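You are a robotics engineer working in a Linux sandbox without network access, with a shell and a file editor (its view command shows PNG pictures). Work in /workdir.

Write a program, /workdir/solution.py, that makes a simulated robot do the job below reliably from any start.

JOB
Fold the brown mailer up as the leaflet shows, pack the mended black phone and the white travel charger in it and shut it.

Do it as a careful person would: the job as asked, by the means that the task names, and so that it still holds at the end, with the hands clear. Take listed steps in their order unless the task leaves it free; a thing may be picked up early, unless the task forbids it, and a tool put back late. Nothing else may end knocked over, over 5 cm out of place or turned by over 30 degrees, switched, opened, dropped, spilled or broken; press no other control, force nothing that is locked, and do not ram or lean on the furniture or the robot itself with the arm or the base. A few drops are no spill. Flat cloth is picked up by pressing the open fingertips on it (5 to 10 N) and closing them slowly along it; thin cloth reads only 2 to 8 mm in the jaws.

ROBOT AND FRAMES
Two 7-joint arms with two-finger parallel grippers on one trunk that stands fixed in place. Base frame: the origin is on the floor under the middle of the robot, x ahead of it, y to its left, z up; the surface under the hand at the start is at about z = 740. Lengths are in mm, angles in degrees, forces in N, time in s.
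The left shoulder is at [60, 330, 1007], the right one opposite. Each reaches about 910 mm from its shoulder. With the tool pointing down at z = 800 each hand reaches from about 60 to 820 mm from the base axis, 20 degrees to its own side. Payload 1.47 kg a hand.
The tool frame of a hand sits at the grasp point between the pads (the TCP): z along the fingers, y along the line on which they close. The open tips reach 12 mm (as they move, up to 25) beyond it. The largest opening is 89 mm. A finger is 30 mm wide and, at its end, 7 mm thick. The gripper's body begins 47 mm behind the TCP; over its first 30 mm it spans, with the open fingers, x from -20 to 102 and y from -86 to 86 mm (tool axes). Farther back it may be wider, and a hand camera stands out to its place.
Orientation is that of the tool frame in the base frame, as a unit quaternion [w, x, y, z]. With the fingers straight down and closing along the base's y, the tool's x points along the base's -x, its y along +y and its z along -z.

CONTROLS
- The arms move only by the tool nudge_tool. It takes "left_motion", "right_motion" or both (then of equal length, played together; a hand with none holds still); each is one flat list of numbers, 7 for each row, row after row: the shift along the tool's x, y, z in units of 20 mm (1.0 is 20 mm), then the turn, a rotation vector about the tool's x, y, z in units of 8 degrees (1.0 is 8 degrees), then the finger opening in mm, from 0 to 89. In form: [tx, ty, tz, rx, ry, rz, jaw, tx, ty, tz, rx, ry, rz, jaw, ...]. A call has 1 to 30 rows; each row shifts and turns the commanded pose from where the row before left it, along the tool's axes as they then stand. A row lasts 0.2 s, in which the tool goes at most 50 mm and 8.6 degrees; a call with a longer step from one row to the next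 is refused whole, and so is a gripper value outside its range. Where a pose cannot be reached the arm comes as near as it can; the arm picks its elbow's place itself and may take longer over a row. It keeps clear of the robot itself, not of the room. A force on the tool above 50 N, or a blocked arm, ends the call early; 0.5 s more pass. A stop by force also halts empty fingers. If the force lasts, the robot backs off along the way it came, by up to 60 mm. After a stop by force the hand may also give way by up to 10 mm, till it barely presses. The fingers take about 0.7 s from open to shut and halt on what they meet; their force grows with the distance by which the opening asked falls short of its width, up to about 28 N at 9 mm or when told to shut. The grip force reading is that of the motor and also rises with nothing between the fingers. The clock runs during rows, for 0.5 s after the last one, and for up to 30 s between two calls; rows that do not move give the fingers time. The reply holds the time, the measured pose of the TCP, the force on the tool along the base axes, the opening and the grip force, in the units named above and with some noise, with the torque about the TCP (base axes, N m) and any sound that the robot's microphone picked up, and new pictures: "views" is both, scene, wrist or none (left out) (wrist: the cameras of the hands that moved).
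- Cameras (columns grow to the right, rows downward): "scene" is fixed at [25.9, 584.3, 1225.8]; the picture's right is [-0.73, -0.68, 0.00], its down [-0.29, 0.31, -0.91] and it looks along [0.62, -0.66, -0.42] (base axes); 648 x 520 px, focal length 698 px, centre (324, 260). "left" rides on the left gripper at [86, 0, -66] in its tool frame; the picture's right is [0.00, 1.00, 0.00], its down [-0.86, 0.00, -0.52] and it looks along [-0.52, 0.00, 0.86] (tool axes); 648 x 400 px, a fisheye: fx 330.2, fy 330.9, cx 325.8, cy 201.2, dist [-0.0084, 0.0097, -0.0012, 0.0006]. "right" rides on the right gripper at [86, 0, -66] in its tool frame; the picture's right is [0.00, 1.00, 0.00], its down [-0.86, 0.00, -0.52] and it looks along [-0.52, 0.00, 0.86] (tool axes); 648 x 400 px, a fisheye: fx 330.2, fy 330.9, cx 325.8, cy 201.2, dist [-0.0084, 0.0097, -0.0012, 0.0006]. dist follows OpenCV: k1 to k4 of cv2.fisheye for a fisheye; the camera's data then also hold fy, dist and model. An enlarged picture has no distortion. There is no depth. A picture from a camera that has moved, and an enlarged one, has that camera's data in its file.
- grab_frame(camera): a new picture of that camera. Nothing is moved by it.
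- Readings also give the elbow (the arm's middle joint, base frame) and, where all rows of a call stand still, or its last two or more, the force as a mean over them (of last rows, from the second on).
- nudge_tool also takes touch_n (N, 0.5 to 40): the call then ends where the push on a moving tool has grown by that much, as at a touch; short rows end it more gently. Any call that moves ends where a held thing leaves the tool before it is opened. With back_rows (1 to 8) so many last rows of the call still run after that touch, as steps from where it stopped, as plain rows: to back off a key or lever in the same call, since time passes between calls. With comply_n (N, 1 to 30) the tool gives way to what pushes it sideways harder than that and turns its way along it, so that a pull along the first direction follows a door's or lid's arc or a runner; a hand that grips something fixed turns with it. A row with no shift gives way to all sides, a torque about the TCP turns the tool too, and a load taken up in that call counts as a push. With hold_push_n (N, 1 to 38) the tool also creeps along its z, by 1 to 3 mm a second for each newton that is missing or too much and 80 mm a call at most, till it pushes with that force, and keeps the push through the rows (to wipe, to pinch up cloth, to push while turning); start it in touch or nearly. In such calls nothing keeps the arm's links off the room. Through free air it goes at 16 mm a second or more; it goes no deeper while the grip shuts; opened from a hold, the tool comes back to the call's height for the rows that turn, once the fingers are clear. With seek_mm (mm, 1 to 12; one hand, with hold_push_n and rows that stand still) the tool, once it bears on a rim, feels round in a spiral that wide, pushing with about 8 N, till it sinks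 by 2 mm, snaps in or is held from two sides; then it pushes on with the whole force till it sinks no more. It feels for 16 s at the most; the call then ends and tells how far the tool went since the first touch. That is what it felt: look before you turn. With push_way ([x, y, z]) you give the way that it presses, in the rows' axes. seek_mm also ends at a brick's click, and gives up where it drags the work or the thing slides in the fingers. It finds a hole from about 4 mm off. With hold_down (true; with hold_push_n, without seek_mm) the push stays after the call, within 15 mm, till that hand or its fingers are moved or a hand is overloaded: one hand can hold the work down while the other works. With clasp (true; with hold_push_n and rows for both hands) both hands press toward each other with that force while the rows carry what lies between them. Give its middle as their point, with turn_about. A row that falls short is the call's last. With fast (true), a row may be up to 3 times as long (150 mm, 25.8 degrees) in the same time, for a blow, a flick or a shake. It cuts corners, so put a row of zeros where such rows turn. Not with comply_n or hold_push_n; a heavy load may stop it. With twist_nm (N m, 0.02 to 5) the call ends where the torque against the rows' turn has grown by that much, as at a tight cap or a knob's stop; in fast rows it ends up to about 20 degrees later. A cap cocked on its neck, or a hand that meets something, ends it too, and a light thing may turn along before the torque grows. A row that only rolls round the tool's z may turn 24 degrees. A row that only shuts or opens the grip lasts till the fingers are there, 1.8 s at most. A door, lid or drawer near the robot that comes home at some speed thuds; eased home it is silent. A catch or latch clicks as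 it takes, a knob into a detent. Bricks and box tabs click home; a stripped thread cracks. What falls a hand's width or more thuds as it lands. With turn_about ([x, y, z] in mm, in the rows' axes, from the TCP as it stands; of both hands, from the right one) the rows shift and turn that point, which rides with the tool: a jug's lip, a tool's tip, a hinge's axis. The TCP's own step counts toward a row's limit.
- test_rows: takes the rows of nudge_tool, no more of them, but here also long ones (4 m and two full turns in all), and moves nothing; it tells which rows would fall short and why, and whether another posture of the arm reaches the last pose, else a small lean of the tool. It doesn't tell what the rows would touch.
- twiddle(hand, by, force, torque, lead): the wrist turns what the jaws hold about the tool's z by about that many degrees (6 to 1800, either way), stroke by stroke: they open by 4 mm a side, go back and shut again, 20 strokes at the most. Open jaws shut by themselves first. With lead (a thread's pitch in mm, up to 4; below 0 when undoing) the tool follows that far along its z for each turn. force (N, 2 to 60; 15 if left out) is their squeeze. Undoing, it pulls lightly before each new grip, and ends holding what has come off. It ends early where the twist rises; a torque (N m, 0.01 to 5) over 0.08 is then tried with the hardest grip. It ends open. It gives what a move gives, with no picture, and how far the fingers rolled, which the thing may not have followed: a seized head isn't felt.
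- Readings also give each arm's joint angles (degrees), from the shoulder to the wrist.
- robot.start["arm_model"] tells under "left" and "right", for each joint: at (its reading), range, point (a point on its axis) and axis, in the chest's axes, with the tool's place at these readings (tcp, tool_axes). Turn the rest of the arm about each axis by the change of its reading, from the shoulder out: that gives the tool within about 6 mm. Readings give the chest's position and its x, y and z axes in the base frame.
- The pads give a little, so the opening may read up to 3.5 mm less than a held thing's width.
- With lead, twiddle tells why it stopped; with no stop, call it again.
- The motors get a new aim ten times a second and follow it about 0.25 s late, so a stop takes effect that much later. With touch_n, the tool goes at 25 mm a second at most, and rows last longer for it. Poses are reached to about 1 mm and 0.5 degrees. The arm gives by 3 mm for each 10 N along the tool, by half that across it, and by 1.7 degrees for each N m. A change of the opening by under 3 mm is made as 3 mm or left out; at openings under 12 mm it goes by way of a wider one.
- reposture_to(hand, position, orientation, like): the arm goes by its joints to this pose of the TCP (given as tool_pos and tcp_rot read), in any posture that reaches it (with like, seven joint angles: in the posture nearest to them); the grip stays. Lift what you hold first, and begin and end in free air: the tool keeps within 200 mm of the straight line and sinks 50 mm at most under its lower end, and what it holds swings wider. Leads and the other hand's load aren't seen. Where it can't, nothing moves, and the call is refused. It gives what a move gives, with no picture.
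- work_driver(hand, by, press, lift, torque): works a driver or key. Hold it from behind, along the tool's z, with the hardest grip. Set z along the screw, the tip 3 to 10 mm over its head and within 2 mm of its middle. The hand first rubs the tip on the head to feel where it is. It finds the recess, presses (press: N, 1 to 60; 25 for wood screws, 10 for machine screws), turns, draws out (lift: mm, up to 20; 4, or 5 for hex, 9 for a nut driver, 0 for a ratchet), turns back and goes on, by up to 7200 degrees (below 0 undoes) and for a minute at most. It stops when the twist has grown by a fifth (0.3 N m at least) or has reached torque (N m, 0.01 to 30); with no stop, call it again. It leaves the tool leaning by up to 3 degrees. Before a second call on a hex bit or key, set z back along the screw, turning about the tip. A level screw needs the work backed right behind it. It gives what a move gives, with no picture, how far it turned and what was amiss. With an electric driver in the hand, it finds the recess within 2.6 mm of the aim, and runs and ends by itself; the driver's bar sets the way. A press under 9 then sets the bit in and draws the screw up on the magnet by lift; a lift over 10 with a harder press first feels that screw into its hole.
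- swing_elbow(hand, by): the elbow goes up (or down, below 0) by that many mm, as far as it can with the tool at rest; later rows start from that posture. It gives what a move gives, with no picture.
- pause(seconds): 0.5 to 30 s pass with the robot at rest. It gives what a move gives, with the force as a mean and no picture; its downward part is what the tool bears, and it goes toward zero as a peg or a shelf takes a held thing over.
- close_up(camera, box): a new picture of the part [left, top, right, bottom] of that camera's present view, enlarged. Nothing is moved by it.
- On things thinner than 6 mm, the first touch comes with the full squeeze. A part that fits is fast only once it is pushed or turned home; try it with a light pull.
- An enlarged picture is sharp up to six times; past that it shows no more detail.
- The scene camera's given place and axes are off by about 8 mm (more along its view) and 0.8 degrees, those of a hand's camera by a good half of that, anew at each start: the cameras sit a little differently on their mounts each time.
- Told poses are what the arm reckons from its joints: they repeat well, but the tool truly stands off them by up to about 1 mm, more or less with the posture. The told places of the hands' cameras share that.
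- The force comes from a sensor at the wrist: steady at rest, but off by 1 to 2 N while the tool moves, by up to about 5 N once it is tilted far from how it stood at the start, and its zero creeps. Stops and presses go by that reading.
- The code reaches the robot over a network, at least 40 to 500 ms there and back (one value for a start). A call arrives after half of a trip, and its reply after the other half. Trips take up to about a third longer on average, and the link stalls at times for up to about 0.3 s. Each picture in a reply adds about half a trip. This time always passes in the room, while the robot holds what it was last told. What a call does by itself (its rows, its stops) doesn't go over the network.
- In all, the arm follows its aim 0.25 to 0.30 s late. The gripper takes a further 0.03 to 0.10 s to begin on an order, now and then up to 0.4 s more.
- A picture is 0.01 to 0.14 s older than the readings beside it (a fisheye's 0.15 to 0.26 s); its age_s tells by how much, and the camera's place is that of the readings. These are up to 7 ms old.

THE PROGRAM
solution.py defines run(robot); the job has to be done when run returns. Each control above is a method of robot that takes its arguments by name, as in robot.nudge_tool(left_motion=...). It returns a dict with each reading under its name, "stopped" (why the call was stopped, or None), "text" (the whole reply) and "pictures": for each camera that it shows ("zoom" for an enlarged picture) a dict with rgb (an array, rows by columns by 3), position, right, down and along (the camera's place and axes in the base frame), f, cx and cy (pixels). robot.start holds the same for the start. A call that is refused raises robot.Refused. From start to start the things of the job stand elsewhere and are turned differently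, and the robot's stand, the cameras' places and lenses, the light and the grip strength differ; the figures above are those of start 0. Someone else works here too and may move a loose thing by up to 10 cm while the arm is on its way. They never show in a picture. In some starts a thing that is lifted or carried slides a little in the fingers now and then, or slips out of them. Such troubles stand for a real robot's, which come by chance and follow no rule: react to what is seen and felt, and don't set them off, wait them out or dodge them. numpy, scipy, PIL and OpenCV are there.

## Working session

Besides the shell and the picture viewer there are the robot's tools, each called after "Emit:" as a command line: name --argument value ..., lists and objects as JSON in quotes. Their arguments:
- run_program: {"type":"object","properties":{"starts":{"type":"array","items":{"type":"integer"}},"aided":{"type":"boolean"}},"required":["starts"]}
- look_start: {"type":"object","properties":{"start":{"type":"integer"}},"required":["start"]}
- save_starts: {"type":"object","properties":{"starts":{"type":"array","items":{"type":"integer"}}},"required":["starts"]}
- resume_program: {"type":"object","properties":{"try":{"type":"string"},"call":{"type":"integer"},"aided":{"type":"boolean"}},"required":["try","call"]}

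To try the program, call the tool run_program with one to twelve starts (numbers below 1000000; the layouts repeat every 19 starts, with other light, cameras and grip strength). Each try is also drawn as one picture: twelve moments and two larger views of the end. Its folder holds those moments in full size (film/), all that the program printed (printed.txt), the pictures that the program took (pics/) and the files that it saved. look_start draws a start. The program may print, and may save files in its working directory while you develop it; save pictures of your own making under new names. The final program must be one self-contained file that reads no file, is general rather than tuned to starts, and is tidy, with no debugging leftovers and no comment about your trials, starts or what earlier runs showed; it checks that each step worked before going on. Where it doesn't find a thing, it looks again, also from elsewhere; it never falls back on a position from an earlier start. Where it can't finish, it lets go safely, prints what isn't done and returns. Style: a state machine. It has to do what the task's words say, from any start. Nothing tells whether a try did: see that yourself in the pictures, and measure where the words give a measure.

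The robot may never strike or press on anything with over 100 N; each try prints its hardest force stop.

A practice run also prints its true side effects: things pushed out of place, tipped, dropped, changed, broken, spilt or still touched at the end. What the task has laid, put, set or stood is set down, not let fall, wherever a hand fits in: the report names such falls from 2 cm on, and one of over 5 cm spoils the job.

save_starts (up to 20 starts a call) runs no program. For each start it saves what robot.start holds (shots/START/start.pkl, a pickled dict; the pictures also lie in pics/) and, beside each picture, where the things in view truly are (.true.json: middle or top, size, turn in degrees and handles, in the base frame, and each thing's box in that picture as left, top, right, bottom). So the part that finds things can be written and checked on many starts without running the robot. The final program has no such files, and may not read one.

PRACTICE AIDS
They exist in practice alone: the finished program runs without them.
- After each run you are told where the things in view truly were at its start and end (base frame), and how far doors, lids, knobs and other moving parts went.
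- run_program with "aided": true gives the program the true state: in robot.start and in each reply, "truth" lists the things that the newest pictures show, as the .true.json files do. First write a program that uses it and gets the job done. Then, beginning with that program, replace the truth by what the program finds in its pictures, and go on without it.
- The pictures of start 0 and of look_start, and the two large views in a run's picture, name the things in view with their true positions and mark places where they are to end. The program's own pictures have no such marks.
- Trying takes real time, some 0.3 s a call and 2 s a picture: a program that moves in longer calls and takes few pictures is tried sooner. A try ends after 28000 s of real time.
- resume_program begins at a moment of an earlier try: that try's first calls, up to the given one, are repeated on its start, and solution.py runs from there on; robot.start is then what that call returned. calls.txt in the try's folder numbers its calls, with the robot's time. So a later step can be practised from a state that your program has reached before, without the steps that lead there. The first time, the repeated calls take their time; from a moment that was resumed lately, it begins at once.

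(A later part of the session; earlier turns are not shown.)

```bash
cd /workdir/dev; wc -l *.py; cat core.py
```

```text
   46 aid.py
   55 clr.py
  308 core.py
   36 dbg.py
   32 geo.py
   30 kin.py
   16 load.py
  229 sight.py
  529 steps.py
  106 xlib.py
 1387 total
import re

import cv2
import numpy as np
from scipy import ndimage
from scipy.optimize import least_squares
from scipy.spatial.transform import Rotation

X, Y, Z = np.eye(3)
HANDS = ("left", "right")
SIGN = {"left": 1, "right": -1}
OTHER = {"left": "right", "right": "left"}


class Trouble(Exception):
    """A step did not work."""


class Dropped(Trouble):
    """A thing has left the fingers."""


def vec(*a):
    return np.array(a, float)


def unit(v):
    v = np.asarray(v, float)
    return v / np.linalg.norm(v)


def sind(a):
    return np.sin(np.radians(a))


def cosd(a):
    return np.cos(np.radians(a))


def wrap(a):
    return (a + 180.0) % 360.0 - 180.0


def rot(axis, deg):
    return Rotation.from_rotvec(unit(axis) * np.radians(deg)).as_matrix()


def rotvec(R):
    return Rotation.from_matrix(R).as_rotvec()


def turn(v):
    return Rotation.from_rotvec(v).as_matrix()


def tool_axes(along, cam):
    """Tool orientation with the fingers along `along` and the camera towards `cam`."""
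    z = unit(along)
    x = unit(cam - z * (cam @ z))
    return np.column_stack([x, np.cross(z, x), z])


def lean(deg, toward):
    """Direction of the fingers of a downward hand whose wrist leans towards `toward`."""
    return -(sind(deg) * unit(toward) + cosd(deg) * Z)


def tip_reach(jaw):
    """How far the fingertips stand beyond the TCP at this opening."""
    return np.sqrt(55.0 ** 2 - (jaw / 2 - 9.0) ** 2) - 29.9


class Pose:
    """A hand's TCP, orientation and opening."""

    def __init__(self, p, R, jaw):
        self.p, self.R, self.jaw = np.array(p, float), R, float(jaw)

    @property
    def tip(self):
        return self.p + self.R[:, 2] * tip_reach(self.jaw)

    def shifted(self, d):
        return Pose(self.p + d, self.R, self.jaw)

    def opened(self, jaw):
        return Pose(self.p, self.R, jaw)


class Frame:
    """The mailer's floor: u across, v from the front wall to the lid, z up from the table."""

    def __init__(self, o, yaw, mirror=1):
        self.o, self.yaw, self.mirror = np.array(o, float), yaw, mirror
        self.M = rot(Z, yaw) @ np.diag([mirror, 1.0, 1.0])

    def mirrored(self, mirror):
        return Frame(self.o, self.yaw, mirror)

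    def world(self, p):
        return self.o + np.asarray(p, float) @ self.M.T

    def local(self, p):
        return (np.asarray(p, float) - self.o) @ self.M

    def way(self, d):
        return self.M @ np.asarray(d, float)

    def pose(self, at, along, cam, jaw=0, side=None, by=0.0):
        """Pose with the fingertips' middle at `at`, or the point `by` mm towards `side` of it."""
        R = tool_axes(self.way(along), self.way(cam))
        p = self.world(at) - R[:, 2] * tip_reach(jaw)
        if side is not None:
            s = self.way(side)
            p = p - by * unit(s - R[:, 2] * (s @ R[:, 2]))
        return Pose(p, R, jaw)


class Arm:
    """An arm's kinematics, used to find the posture with the elbow on top, clear of walls."""

    def __init__(self, start, h):
        model, chest = start["arm_model"][h], np.array(start["chest position"])
        self.at, self.axis = np.array(model["at"]), [unit(a) for a in model["axis"]]
        self.point, self.tcp = np.array(model["point"]) + chest, np.array(model["tcp"]) + chest
        self.R = Rotation.from_matrix(np.array(model["tool_axes"]).T).as_matrix()

    def forward(self, q):
        R, t, points, axes = np.eye(3), np.zeros(3), [], []
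        for angle, point, axis in zip(q - self.at, self.point, self.axis):
            points.append(R @ point + t)
            axes.append(R @ axis)
            R = R @ rot(axis, angle)
            t = points[-1] - R @ point
        return R @ self.tcp + t, R @ self.R, np.array(points), np.array(axes)

    def posture(self, pose):
        reach = pose.p - 250 * pose.R[:, 2] - self.point[0]
        q = vec(self.axis[0][2] * np.degrees(np.arctan2(reach[1], reach[0])), 20, 0, 110, 0, 50, 0)
        free = [0, 1, 3, 4, 5, 6]
        for i in range(60):
            p, R, points, axes = self.forward(q)
            if i == 0:
                q[6] = np.degrees(np.arctan2(pose.R[:, 0] @ np.cross(axes[6], R[:, 0]), pose.R[:, 0] @ R[:, 0]))
                continue
            error = np.r_[(pose.p - p) / 300, rotvec(pose.R @ R.T)]
            J = np.vstack([np.cross(axes, p - points).T / 300, axes.T])[:, free]
            dq = J.T @ np.linalg.solve(J @ J.T + 1e-3 * np.eye(6), error)
            q[free] += np.degrees(dq) * min(1, 0.3 / max(np.abs(dq).max(), 1e-9))
        return np.clip(wrap(q), -174, 174)


class Hands:
    """Turns paths of poses into rows and keeps track of both hands."""

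    def __init__(self, robot):
        self.robot = robot
        self.reply = robot.start
        self.laden = False
        self.arms = {h: Arm(robot.start, h) for h in HANDS}
        self.aim = {h: self.read(h) for h in HANDS}
        for a in self.aim.values():
            a.jaw = min(89.0, round(a.jaw))

    def read(self, h):
        w, x, y, z = self.reply[h + "_tcp_rot"]
        return Pose(self.reply[h + "_tool_pos"], Rotation.from_quat([x, y, z, w]).as_matrix(),
                    self.reply[h + "_width"])

    def force(self, h):
        return np.array(self.reply.get(h + "_mean force") or self.reply[h + "_force"], float)

    def width(self, h):
        return self.reply[h + "_width"]

    def sync(self, h):
        self.aim[h] = self.read(h).opened(self.aim[h].jaw)

    def rows(self, h, path):
        at, out = self.aim[h], []
        for to in path:
            out += [*(at.R.T @ (to.p - at.p) / 20), *(np.degrees(rotvec(at.R.T @ to.R)) / 8), to.jaw]
            at = to
        return [round(float(v), 5) for v in out]

    def play(self, paths, **options):
        """Runs the paths, one pose a row; returns True if a touch ended them."""
        n = max(len(p) for p in paths.values())
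        paths = {h: list(p) + [p[-1]] * (n - len(p)) for h, p in paths.items()}
        for i in range(0, n, 30):
            part = {h: p[i:i + 30] for h, p in paths.items()}
            extra = {k: v for k, v in options.items() if k != "views" or i + 30 >= n}
            self.reply = self.robot.nudge_tool(**{h + "_motion": self.rows(h, p) for h, p in part.items()}, **extra)
            stopped, text = self.reply["stopped"], self.reply["text"]
            short = "out of reach" in text
            self.note(self.reply)
            for h, p in part.items():
                self.aim[h] = p[-1]
                if stopped or short or "hold_push_n" in options:
                    self.sync(h)
            if stopped and "left the tool" in stopped:
                if self.laden:
                    raise Dropped(stopped)
                done = i + int(re.search(r"row (\d+)", text).group(1)) - 1
                return self.go_both({h: p[min(done, n - 1):] for h, p in paths.items()}, **options)
            if short or (stopped and "as much as was asked" not in stopped):
                raise Trouble(stopped or "a pose is out of reach")
            if stopped:
                return True
        return False

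    def note(self, reply):
        pass

    def path(self, h, goals, step=40.0, spin=8.0, start=None):
        """Rows through the goals: the fingertips go straight, and the wrist turns the way its joint allows."""
        at, out = start or self.aim[h], []
        for to in goals:
            (t0, a0), (t1, a1) = self.split(h, at.R), self.split(h, to.R)
            if np.linalg.norm(rotvec(at.R.T @ to.R)) < 0.6:
                a1 = a0 + wrap(a1 - a0)
            angle = np.hypot(np.degrees(np.linalg.norm(t1 - t0)), a1 - a0)
            n = int(max(1, np.ceil(np.linalg.norm(to.p - at.p) / step), np.ceil(1.1 * angle / spin)))
            p0, p1 = at.p + at.R[:, 2] * 20, to.p + to.R[:, 2] * 20
            for k in np.arange(1, n + 1) / n:
                R = turn(t0 + (t1 - t0) * k) @ rot(Z, a0 + (a1 - a0) * k) @ np.diag([1.0, -1.0, -1.0])
                out.append(Pose(p0 + (p1 - p0) * k - R[:, 2] * 20, R, to.jaw))
            at = to
        return out

    @staticmethod
    def split(h, R):
        """An orientation as a lean and a heading of the camera; the heading never passes the own shoulder."""
        axis = np.cross(-Z, R[:, 2])
        size = np.linalg.norm(axis)
        tilt = axis / max(size, 1e-9) * np.arctan2(size, -R[2, 2])
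        x = turn(-tilt) @ R[:, 0]
        return tilt, wrap(np.degrees(np.arctan2(x[1], x[0])) + 40 * SIGN[h]) - 40 * SIGN[h]

    def go(self, h, *goals, step=40.0, spin=8.0, **options):
        return self.play({h: self.path(h, goals, step, spin)}, **options)

    def go_both(self, goals, step=40.0, spin=8.0, **options):
        """Both hands go through their goals, leg by leg in step."""
        paths = {h: [] for h in goals}
        for leg in zip(*goals.values()):
            parts = {h: self.path(h, [to], step, spin, paths[h][-1] if paths[h] else None) for h, to in zip(goals, leg)}
            n = max(len(p) for p in parts.values())
            for h, p in parts.items():
                paths[h] += p + [p[-1]] * (n - len(p))
        return self.play(paths, **options)

    def reposture(self, h, to):
        """Goes by the joints to a pose in free air, and ends with the elbow on top."""
        x, y, z, w = Rotation.from_matrix(to.R).as_quat()
        self.reply = self.robot.reposture_to(hand=h, position=to.p.round(2).tolist(), orientation=[w, x, y, z],
                                             like=self.arms[h].posture(to).round(1).tolist())
        self.note(self.reply)
        self.sync(h)
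        if self.reply["stopped"]:
            raise Trouble(self.reply["stopped"])

    def travel(self, goals, height, middle):
        """Takes hands over `height` to their goals; each turns its wrist on its own side of y = middle."""
        def raised(pose):
            return pose.shifted(Z * max(0, height - pose.tip[2]))

        def aside(h, pose):
            return pose.shifted(Y * SIGN[h] * max(0, 150 - SIGN[h] * (pose.p[1] - middle)))

        turning = [h for h, to in goals.items() if np.linalg.norm(rotvec(self.aim[h].R.T @ to.R)) > 0.4]
        if turning:
            self.go_both({h: [raised(self.aim[h]), aside(h, raised(self.aim[h]))] for h in goals}, step=46)
            for h in turning:
                self.reposture(h, aside(h, raised(goals[h])))
        self.go_both({h: [raised(self.aim[h]), raised(to), to] for h, to in goals.items()}, step=46)

    def shift(self, h, d, **options):
        return self.go(h, self.aim[h].shifted(np.asarray(d, float)), **options)

    def grip(self, h, jaw):
        self.play({h: [self.aim[h].opened(jaw)]})
        return self.width(h)

    def settle(self, h):
        """Takes out what is left between the aim and the pose of a hand in free air."""
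        goal = self.aim[h]
        self.sync(h)
        if np.linalg.norm(goal.p - self.aim[h].p) > 0.4:
            self.go(h, goal)

    def touch(self, h, d, step=2.0, newtons=3.0):
        """Moves by d at most; True if the hand met something on the way."""
        return self.shift(h, d, step=step, touch_n=newtons)

    def push(self, h, way, newtons, path, **options):
        way = [round(float(c), 4) for c in self.aim[h].R.T @ unit(way)]
        self.play({h: path}, hold_push_n=newtons, push_way=way, **options)

    def lift(self, ways):
        """Takes hands straight off what they touch."""
        self.go_both({h: [self.aim[h].shifted(d)] for h, d in ways.items()})
        for h in ways:
            self.sync(h)

    def wait(self, seconds):
        self.reply = self.robot.pause(seconds=seconds)
        self.note(self.reply)
```

```bash
cd /workdir/dev; cat steps.py
```

```text
def on_arc(angle, r, off=0.0, u=0.0):
    """The point r from a flap's hinge with the flap at this angle, `off` beneath its middle plane."""
    return vec(u, r * cosd(angle) + off * sind(angle), 1.5 + r * sind(angle) - off * cosd(angle))


def pad(F, at, tilt, jaw=40):
    """An open hand outside a flap, leaning outwards, with the edge of its outer pad at `at`."""
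    return F.pose(at, lean(tilt, Y), X, jaw, side=Y, by=jaw / 2)


def on_lid(angle, u, s, d=0.0):
    """The point s along the lid and d under it, with the lid this far shut."""
    return vec(u, 51.5, 62.5) + rot(X, angle) @ vec(0, -d, s)


def between(a, b, steps):
    """Frames on the way from a to b."""
    return [Frame(a.o + (b.o - a.o) * k, a.yaw + (b.yaw - a.yaw) * k) for k in np.arange(1, steps + 1) / steps]


def reach(h, point):
    """How much reach a downward hand has to spare at this point of the table."""
    return 714 - np.linalg.norm(point[..., :2] - (60, 330 * SIGN[h]), axis=-1)


class Job:
    def __init__(self, robot):
        self.robot, self.H = robot, Hands(robot)
        self.table = 740.0
        self.sight = Sight(self.table)
        self.plan = Plan((150, -750), (950, 750), 3)
        self.box = Frame((500, 0, self.table), 0)
        self.angle = dict.fromkeys(PANELS, 0.0)
        self.things, self.views = {}, []
        self.holder = self.edge = self.bare = None

    # Looking and getting about

    def move(self, **goals):
        self.H.travel(goals, self.table + (245 if self.angle["back"] > 30 else 130), self.box.o[1])

    def perch(self, h, cam=X, out=150):
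        """The pose from which a hand looks at the mailer."""
        return Pose(self.box.o + (60 * cam[0], out * SIGN[h], 250), tool_axes(-Z, cam), 89)

    def picture(self, h):
        return View(self.robot.grab_frame(camera=h)["pictures"][h], h, self.H.read(h))

    def stand_back(self):
        """Lets go of the mailer, and looks at it with both hands."""
        self.let_go()
        self.move(left=self.perch("left"), right=self.perch("right"))
        self.look(*HANDS)

    def pinch_pose(self, B, h, z, jaw):
        return B.mirrored(SIGN[h]).pose((0, -51.5, z), lean(12, X), X).opened(jaw)

    def pinch(self, h, z=28):
        H, B = self.H, self.box
        self.move(**{h: self.pinch_pose(B, h, 90, 56)})
        H.go(h, self.pinch_pose(B, h, z, 56))
        self.holder = h
        if not 0.8 < H.grip(h, 0) < 6:
            raise Trouble("the fingers missed the front wall")

    def work_with(self, h):
        """Has the other hand hold the mailer down by its front wall."""
        other = OTHER[h]
        if self.holder != other:
            self.let_go()
            self.move(**{h: self.perch(h), other: self.perch(other, SIGN[other] * Y)})
            self.look(*HANDS)
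            self.pinch(other)
            self.H.touch(other, -6 * Z, step=1, newtons=4)
            self.look(h)

    def let_go(self):
        h, self.holder = self.holder, None
        if h:
            self.H.grip(h, 45)
            self.H.lift({h: 100 * Z})

    def recover(self):
        """Takes the hands off whatever they touch, and looks again."""
        H = self.H
        H.laden = False
        for h in HANDS:
            H.sync(h)
        for h in HANDS:
            if h != self.holder and H.aim[h].tip[2] < self.table + 200:
                H.lift({h: -30 * H.aim[h].R[:, 2] + 5 * Z})
        self.stand_back()

    def check_with(self, h):
        self.move(**{h: self.perch(h)})
        self.look(h)

    def land(self, h, pose, newtons, **options):
        """Sets the fingertips down at the pose and presses."""
        H = self.H
        H.go(h, pose.shifted(7 * Z))
        if not H.touch(h, -16 * Z, step=2.5):
            raise Trouble("the fingers met nothing")
        H.push(h, -Z, newtons, [H.aim[h]] * (3 if newtons < 8 else 6), **options)

    def prise(self, h, F, length, u, newtons=9, angle=48):
        """Pushes on the edge of a flat flap and takes it up by friction, so that it stays a little raised."""
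        H = self.H
        for _ in range(3):
            H.go(h, pad(F, (u, length + 7, 7), 9))
            free = H.force(h)
            self.land(h, pad(F, (u, length + 7, 0), 9), 3)
            ahead = 7.0
            for _ in range(10):
                H.shift(h, F.way(-ahead * Y), step=2)
                _, back, up = (H.force(h) - free) @ F.M
                missing = newtons - back + 0.3 * max(up, 0)
                if missing < 1.5:
                    break
                ahead = min(3.0, missing / 2)
            rep(H, F, 'seek', [h])
            origin = H.aim[h].shifted(-F.way(on_arc(0, length)))
            arc = [origin.shifted(F.way(on_arc(a, length - a / 30))) for a in np.arange(3, angle + 3, 3)]
            H.play({h: arc[:8]})
            rep(H, F, 'leg', [h])
            held = (H.force(h) - free) @ F.way(unit(on_arc(22, 1e3))) > 0.35 * newtons
            if held:
                H.play({h: arc[8:]})
            H.lift({h: F.way((0, 40, 8))})
            if held:
                return
        raise Trouble("the flap's edge slips off the finger")

    # The flat blank

    def survey(self):
        views = [self.picture(h) for h in HANDS]
        for cams in ((Y, -Y), (X, X)):
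            self.H.travel({h: self.perch(h, cam) for h, cam in zip(HANDS, cams)}, self.table + 245, 0)
            views += [self.picture(h) for h in HANDS]
        score, box = self.sight.search_flat(views, list(PANELS), Plan((150, -600), (950, 600), 4), range(0, 360, 3))
        self.box, count = self.sight.fit_flat(views, box, list(PANELS), calibrate=True)
        log(self, views, 'survey')
        print('survey', score, count, self.sight.mount)
        self.bare = self.sight.bare(views, self.plan)
        fronts = self.plan.xy[self.bare.argmax(0), 0, 0][self.bare.any(0) & (np.abs(self.plan.xy[0, :, 1] + 100) < 350)]
        self.edge = max(fronts, key=lambda x: (np.abs(fronts - x) < 4).sum())
        for name in THINGS:
            self.things[name] = self.sight.thing(views, name, self.plan, ndimage.binary_fill_holes(self.bare))
        print('edge', self.edge, {k: (v[0].o, v[0].yaw, v[1]) for k, v in self.things.items()})

    def swing_frame(self, yaw, u=103):
        """Where the blank should lie at this yaw, for both wings to be on the table and in reach."""
        near = u * abs(cosd(yaw)) + (163 if sind(yaw) > 0 else 77) * sind(yaw)
        x = max(np.clip(480, self.edge + 112, self.edge + 175), self.edge + 9 + near)
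        return Frame(vec(x, -22 * cosd(yaw), self.table) - rot(Z, yaw) @ (42 * Y), yaw)

    def swing_path(self):
        yaw = wrap(self.box.yaw)
        start = Frame(self.box.o, yaw)
        path = [self.swing_frame(a) for a in np.linspace(yaw, 0, int(abs(yaw) / 3) + 2)]
        return between(start, path[0], int(np.linalg.norm(path[0].o - start.o) / 10) + 1) + path[1:]

    def box_frame(self):
        """Where the mailer is finished: with the lid towards the robot."""
        return Frame((np.clip(480, self.edge + 90, self.edge + 210), 30, self.table), 90)

    def work_area(self):
        """The cells that the mailer and the fingers will pass over."""
        def rect(u, v0, v1):
            return [(-u, v0), (u, v0), (u, v1), (-u, v1)]

        flat, last = self.swing_frame(0), self.box_frame()
        shapes = [(last, rect(290, -125, 125))]
        if self.angle["front"] < 30:
            shapes.append((flat, rect(60, -235, 380)))
        if self.angle["back"] < 30:
            frames = [self.box, *between(self.box, self.swing_frame(self.box.yaw, 135), 20), *self.swing_path()]
            shapes += [(F, r) for F in frames for r in (rect(218, -53, 53), rect(132, -113, 113), rect(150, 105, 220), rect(75, 200, 268))]
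        shapes += [(F, r) for F in between(flat, last, 20) for r in (rect(218, -53, 53), rect(132, -75, 75))]
        area = np.zeros(self.plan.shape, np.uint8)
        for F, corners in shapes:
            cv2.fillConvexPoly(area, self.plan.index(F.world(np.c_[corners, np.zeros(4)]))[:, ::-1].copy(), 1)
        return area > 0

    def hand_for(self, point):
        return "left" if point[1] > self.box.o[1] else "right"

    def grasp_pose(self, h, T, width, z, jaw):
        cam = X if T.way(X) @ rot(Z, 40 * SIGN[h])[:, 0] > 0 else -X
        return T.pose((0, 0, z), -Z, cam, width).opened(jaw)

    def glance(self, h, name, around, radius):
        view = self.picture(h)
        seen = self.sight.thing([view], name, Plan(around[:2] - radius, around[:2] + radius, 1.5))
        log(self, [view], name); print('   seen', self.sight.last, seen and (seen[0].o, seen[0].yaw, seen[1]), around)
        return seen

    def seek(self, name):
        """Looks for a thing from above where it was last seen, then from other places."""
        last = [self.things[name][0].o] if self.things.get(name) else []
        for spot in last + [vec(self.edge + 180, y, self.table) for y in (-330, 330, -80, 80)]:
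            h = self.hand_for(spot)
            at = vec(min(spot[0], 600), spot[1] - 50 * SIGN[h], self.table + 250)
            self.move(**{h: Pose(at, tool_axes(-Z, -SIGN[h] * Y), 89), OTHER[h]: self.perch(OTHER[h], out=330)})
            seen = self.glance(h, name, spot, 220)
            if seen:
                return seen
        raise Trouble(f"the {name} is nowhere to be seen")

    def hover(self, name):
        """Brings a hand right over a thing, and returns the hand."""
        seen = self.things.get(name)
        for _ in range(4):
            T, width = self.things[name] = seen or self.seek(name)
            h = self.hand_for(T.o)
            self.move(**{h: self.grasp_pose(h, T, width, 75, 89)})
            seen = self.glance(h, name, T.o, 130)
            if seen and np.linalg.norm(seen[0].o - T.o) < 15:
                self.things[name] = seen
                return h
        raise Trouble(f"the {name} cannot be made out")

    def take(self, h, name):
        H, (T, width) = self.H, self.things[name]
        H.go(h, self.grasp_pose(h, T, width, 36, width + 30))
        if H.go(h, self.grasp_pose(h, T, width, 7, width + 30), step=5, touch_n=5):
            raise Trouble(f"the fingers met the {name} from above")
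        if abs(H.grip(h, 0) - width) > 5:
            H.grip(h, width + 30)
            raise Trouble(f"the fingers missed the {name}")
        H.laden = True

    def room(self, name):
        """How clear of the work area the thing would be with its middle at each cell."""
        (T, width), length = self.things[name], THINGS[name][0] + 20
        clear = self.plan.distance(self.work_area())
        body = np.array([(u, v, 0) for u in np.linspace(-length, length, 5) / 2 for v in (-width / 2, width / 2)])
        return np.min([np.roll(clear, self.plan.index(T.o) - cell, (0, 1)) for cell in self.plan.index(T.world(body))], 0)

    def in_the_way(self, name):
        return self.room(name)[tuple(self.plan.index(self.things[name][0].o))] < 6

    def clear_area(self):
        H = self.H
        for name in filter(self.in_the_way, THINGS):
            h = self.hover(name)
            T, width = self.things[name]
            if self.in_the_way(name):
                away = np.linalg.norm(self.plan.xy - T.o[:2], axis=-1)
                free = self.plan.distance(~ndimage.binary_fill_holes(self.bare))
                lacking = (18 - self.room(name), (115 - free) / 4, 30 - reach(h, self.plan.xy), self.plan.xy[..., 0] - self.edge - 370)
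                cost = away + 20 * np.maximum(lacking, 0).sum(0)
                shift = vec(*self.plan.xy[np.unravel_index(cost.argmin(), cost.shape)] - T.o[:2], 0)
                print('park', name, T.o, shift, cost.min())
                self.take(h, name)
                H.go(h, H.aim[h].shifted(12 * Z), H.aim[h].shifted(12 * Z + shift), step=20)
                H.touch(h, -20 * Z)
                H.laden = False
                H.grip(h, width + 25)
                H.lift({h: 80 * Z})
                self.things[name] = Frame(T.o + shift, T.yaw), width
            self.stand_back()

    def fork(self, F, h, u, z, side):
        """An open hand astride a wing of the lid."""
        return F.pose((side * SIGN[h] * (u + 15), 162.3, z), -Z, -side * SIGN[h] * X, 72)

    def forks_fit(self):
        B = self.box
        side = 1 if sind(B.yaw) > 0 else -1
        poses = {h: self.fork(B, h, 120, 0, side) for h in HANDS}
        pads = [p.p + p.R @ (15, y, 0) for p in poses.values() for y in (-43, 43)]
        return min(reach(h, p.p) for h, p in poses.items()) > 0 and min(p[0] for p in pads) > self.edge + 5

    def drag_blank(self):
        H, B = self.H, self.box
        if self.forks_fit():
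            return
        h = "left" if B.o[1] > 0 else "right"
        shift = self.swing_frame(B.yaw, 135).o - B.o
        spot = Pose(B.world((0, 30, 3 + tip_reach(0))), tool_axes(-Z, X), 0)
        self.move(**{h: spot.shifted(30 * Z), OTHER[h]: self.perch(OTHER[h], out=330)})
        self.land(h, spot, 6)
        H.push(h, -Z, 6, H.path(h, [H.aim[h].shifted(shift)], step=8))
        rep(H, B, 'dragged', [h])
        H.lift({h: 30 * Z})
        self.stand_back()
        print('drag', shift, self.box.o - B.o, wrap(self.box.yaw - B.yaw), self.forks_fit())

    def turn_blank(self):
        H, B = self.H, self.box
        side = 1 if sind(B.yaw) > 0 else -1
        H.travel({h: self.fork(B, h, 120, 9, side) for h in HANDS}, self.table + 120, B.world((0, 160, 0))[1])
        z = {}
        for h in HANDS:
            H.touch(h, -16 * Z)
            z[h] = min(0, B.local(H.aim[h].tip)[2]) - 1.2
        rep(H, B, 'table')
        H.go_both({h: [self.fork(B, h, u, z[h], side) for u in (120, 103)] for h in HANDS}, step=8)
        path = self.swing_path()
        H.play({h: [self.fork(F, h, 103, z[h], side) for F in path] for h in HANDS})
        rep(H, path[-1], 'turned')
        H.go_both({h: [self.fork(path[-1], h, 108, height, side) for height in (10, 100)] for h in HANDS})
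        self.box = path[-1]
        self.stand_back()
        print('turn', self.box.o - path[-1].o, self.box.yaw)
        if abs(wrap(self.box.yaw)) > 10:
            raise Trouble("the blank did not turn with the hands")

    # Back and front walls

    def raise_tuck(self):
        H, B = self.H, self.box
        tuck = Frame(B.world((0, 212, 0)), B.yaw)
        H.travel({"left": pad(tuck, (0, 64, 40), 9), "right": B.pose((0, 150, 40), lean(35, -Y), X)}, self.table + 100, B.world((0, 120, 0))[1])
        self.land("right", B.pose((0, 150, 5), lean(35, -Y), X), 18, hold_down=True)
        self.prise("left", tuck, 56, 0, 8, angle=60)
        H.lift({"right": 30 * Z})
        self.look("left")

    def back_wall(self):
        H, B = self.H, self.box
        H.go_both({"left": [B.pose((0, 290, 30), lean(38, Y), X)], "right": [B.pose((0, -28, 40), lean(55, -Y), X)]})
        self.land("right", B.pose((0, -28, 9), lean(55, -Y), X), 20, hold_down=True)
        F = Frame(B.world((0, 51.5, 0)), B.yaw)

        def at(a, r, tilt, off=5):
            return F.pose(on_arc(a, r, off), lean(tilt, Y), X)

        H.go("left", at(2, 235, 38, 2), at(2, 207, 38, 2), step=12)
        self.angle["back"] = 90
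        H.go("left", *[at(a, np.interp(a, (0, 50), (207, 190)), 38) for a in range(8, 105, 8)], step=25)
        H.go("left", at(100, 48, 35), step=20)
        arc = [at(a, 48, np.interp(a, (100, 140), (35, 15)), 3) for a in range(85, 166, 10)]
        H.go("left", *arc[2:], step=10)
        H.wait(10)
        H.go("left", *arc[::-1], F.pose((0, 80, 70), lean(35, Y), X), step=15)
        H.lift({"right": 40 * Z + B.way(-40 * Y)})
        self.stand_back()

    def front_wall(self):
        H, B = self.H, self.box
        F = Frame(B.world((0, -51.5, 0)), B.yaw + 180, -1)
        self.move(right=pad(F, (-25, 69, 60), 9), left=B.pose((-30, 10, 250), lean(28, -X), -X))
        self.land("left", B.pose((-20, 19, 10), lean(28, -X), -X), 22, hold_down=True)
        self.prise("right", F, 61, -26)

        def at(a, r, tilt):
            return pad(F, on_arc(a, r, 1.5, 35), tilt)

        H.go("right", at(6, 75, 30), at(6, 55, 30), step=12)
        arc = [at(a, np.interp(a, (6, 70), (55, 48)), np.interp(a, (80, 140), (30, 20))) for a in range(12, 163, 10)]
        H.go("right", *arc, step=10)
        H.wait(10)
        H.go("right", *arc[::-1][:9], arc[6].shifted(60 * Z), step=15)
        H.lift({"left": 240 * Z})
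        self.stand_back()

    def turn_box(self):
        H, goal = self.H, self.box_frame()
        B = Frame(self.box.o, goal.yaw - wrap(goal.yaw - self.box.yaw))
        self.move(right=self.perch("right", out=260))
        self.pinch("left")
        H.play({"left": [self.pinch_pose(F, "left", 28, 0) for F in between(B, goal, int(abs(goal.yaw - B.yaw) / 5) + 8)]})
        H.touch("left", -6 * Z, step=1, newtons=4)
        self.box = goal
        self.check_with("right")

    # Ears and side walls

    def ears(self, h):
        self.work_with(h)
        H, S = self.H, self.box.mirrored(SIGN[h])

        def at(u, v, z=17):
            return S.pose((u, v, z), lean(55, X), -Y)

        def behind(u, v):
            return S.pose((u, v, 42), lean(60, (1, 0.3, 0)), -Y)

        self.move(**{h: at(180, -100, 80)})
        for w, far in ((-1, 94), (1, 108)):
            sweep = [at(u, v * w) for u, v in ((118, far), (122, 55), (113, 32), (98, 15), (80, 12), (57, 20))]
            H.go(h, at(175, far * w, 40), sweep[0], step=30)
            H.go(h, *sweep[1:], step=10)
            H.wait(3)
            H.go(h, sweep[4], at(100, 30 * w), at(175, 30 * w, 40), step=14)
        H.go(h, behind(175, 95), behind(70, 95), step=30)
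        H.go(h, behind(70, 66), step=8)
        H.wait(3)
        H.go(h, behind(70, 90), behind(175, 95), at(185, 0, 60), step=30)
        self.check_with(h)

    def side_wall(self, h):
        self.work_with(h)
        H, S = self.H, self.box.mirrored(SIGN[h])
        top, F = (Frame(S.world((u, 0, 0)), S.yaw - 90 * SIGN[h], SIGN[h]) for u in (153, 88.3))
        self.move(**{h: pad(top, (25, 70, 40), 9)})
        self.prise(h, top, 62, 25, newtons=7, angle=50)

        def at(v, z, tilt=30):
            return pad(F, (0, v, z), tilt)

        def inner(u, z, tilt, jaw):
            return S.pose((u, 0, z), lean(tilt, X), -Y, jaw, side=-X, by=jaw / 2)

        H.go(h, at(150, 6), at(120, 6), step=12)
        H.go(h, *[at(*on_arc(a, np.interp(a, (5, 60), (120, 108)), 1.5)[1:]) for a in range(10, 111, 10)], step=20)
        H.go(h, at(0, 110), at(60, 125), at(110, 125, 25), inner(185, 110, 25, 50), inner(180, 72, 25, 50), step=20)
        H.go(h, *[inner(*p) for p in ((140, 85, 25, 50), (95, 100, 25, 50), (65, 92, 25, 50), (48, 68, 25, 48), (48, 46, 12, 43), (58, 28, 0, 33), (60, 12, 0, 31))], step=10)
        H.go(h, *[inner(u, 11, 0, 88 - u) for u in (64, 68, 72, 76, 80, 84, 84, 84)]); rep(H, S, 'squeezed')
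        H.grip(h, 24)
        H.lift({h: 66 * Z})
        H.go(h, S.pose((84, 0, 75), -Z, -Y, 0), S.pose((84, 0, 70), -Z, -Y, 0))
        H.touch(h, -16 * Z, step=2, newtons=12); rep(H, S, 'pressed')
        H.lift({h: 40 * Z + S.way(30 * X - 20 * Y)})
        self.check_with(h)

    def right_ears(self):
        self.ears("right")

    def left_ears(self):
        self.ears("left")

    def right_wall(self):
        self.side_wall("right")

    def left_wall(self):
        self.side_wall("left")

    # Packing

    def pack(self, name, floor):
        H = self.H
        if self.holder:
            self.stand_back()
        h = self.hover(name)
        self.take(h, name)
        width, S = self.things[name][1], self.box.mirrored(SIGN[h])

        def over(u, v, z, tilt=0):
            return S.pose((u, v, z), lean(tilt, -Y), X, width).opened(0)

        beside = over(260, -15, 20)
        H.go(h, H.aim[h].shifted(13 * Z), beside, over(200, -15, 20), over(190, -15, 88), step=25)
        self.look(OTHER[h])
        S = self.box.mirrored(SIGN[h])
        H.go_both({OTHER[h]: [self.perch(OTHER[h], out=250)], h: [over(190, -15, 88)]})
        H.go(h, over(0, -15, 88), over(0, -3, 75, 6), over(0, -3, floor + 35, 6), step=20)
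        H.touch(h, -34 * Z, newtons=3); rep(H, S, 'down', [h])
        H.laden = False
        H.grip(h, H.width(h) + 7); rep(H, S, 'open', [h])
        jaw = H.aim[h].jaw
        H.go(h, over(0, -3, 75, 6).opened(jaw), over(0, -25, 110).opened(jaw), over(150, -40, 130).opened(jaw), step=15)
        self.stand_back()

    def phone(self):
        self.pack("phone", 3)

    def charger(self):
        self.pack("charger", 19)

    # The lid

    def crease_poses(self, S, hinge, outward, along, cam):
        inward = rot(X, LID) @ -Y
        return [S.pose(hinge + outward * h + inward * (d - jaw / 2), along, cam, jaw) for d, h, jaw in
                ((-22, 66, 46), (-22, 42, 46), (20, 36, 48), (34, 18, 52), (38, -4, 52), (35, -18, 42), (26, -29, 30), (15, -34, 18), (38, 10, 52), (38, 70, 52))]

    def wing_poses(self, h):
        return self.crease_poses(self.box.mirrored(SIGN[h]), on_lid(LID, 77, 46), X, rot(X, LID) @ lean(75, X), Z)

    def crease(self, h, poses):
        H = self.H
        self.move(**{h: poses[0]})
        H.go(h, *poses[1:8], step=10)
        H.wait(3)
        H.go(h, poses[6], poses[5], *poses[8:], step=14)

    def lid_flaps(self):
        H, B = self.H, self.box
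        L = rot(X, LID)
        along = L @ lean(75, X)

        def clamp(back, jaw):
            return B.pose(on_lid(LID, 63, 58) - along * back, along, Z).opened(jaw)

        self.move(left=clamp(90, 70))
        H.go("left", clamp(0, 70), step=20)
        print('clamp', H.grip("left", 0))
        self.look("right")
        self.crease("right", self.wing_poses("right"))
        self.check_with("right")
        self.crease("right", self.crease_poses(self.box, on_lid(LID, 10, 99.5), L @ Z, L @ -Z, -X)); joints(H, 'right')
        self.check_with("right")
        H.grip("left", 46)
        H.go("left", clamp(90, 46))
        self.stand_back()

    def last_wing(self):
        H, B = self.H, self.box
        self.move(right=self.pinch_pose(B, "right", 245, 40).shifted(B.way(-10 * Y)))
        H.go("right", self.pinch_pose(B, "right", 70, 40).shifted(B.way(-10 * Y)), self.pinch_pose(B, "right", 36, 40))
        print('pinch', H.grip("right", 0))
        self.look("left")
        self.crease("left", self.wing_poses("left"))
        self.check_with("left")
        H.grip("right", 30)
        H.lift({"right": 60 * Z})
        H.lift({"right": 60 * Z + B.way(-30 * Y)})
        self.stand_back()

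    def shut(self):
        H, B = self.H, self.box

        def astride(angle, beta, r, jaw):
            tilt = rot(X, angle - beta)
            return B.pose(on_lid(angle, 0, 99.5 - r, -1.5), tilt @ -Z, -X, jaw, side=tilt @ Y, by=jaw / 2)

        self.move(left=self.perch("left", out=250), right=astride(LID, 0, -40, 50).shifted(B.way(12 * Y)))
        H.go("right", astride(LID, 0, 6, 50).shifted(B.way(12 * Y)), step=12)
        H.go("right", *[astride(*k) for k in ((LID, 0, 19, 37), (5, 0, 19, 36), (20, 0, 19, 36), (30, 8, 24, 37), (40, 15, 28, 37), (48, 20, 30, 37), (55, 25, 32, 37), (66, 30, 34, 37), (72, 45, 32, 50), (80, 65, 28, 55), (88, 83, 24, 55))], step=6, spin=4)
        H.touch("right", -12 * Z, newtons=10); rep(H, B, 'pressed', ['right'])
        H.lift({"right": 60 * Z})
        self.stand_back()
LID = -12
```

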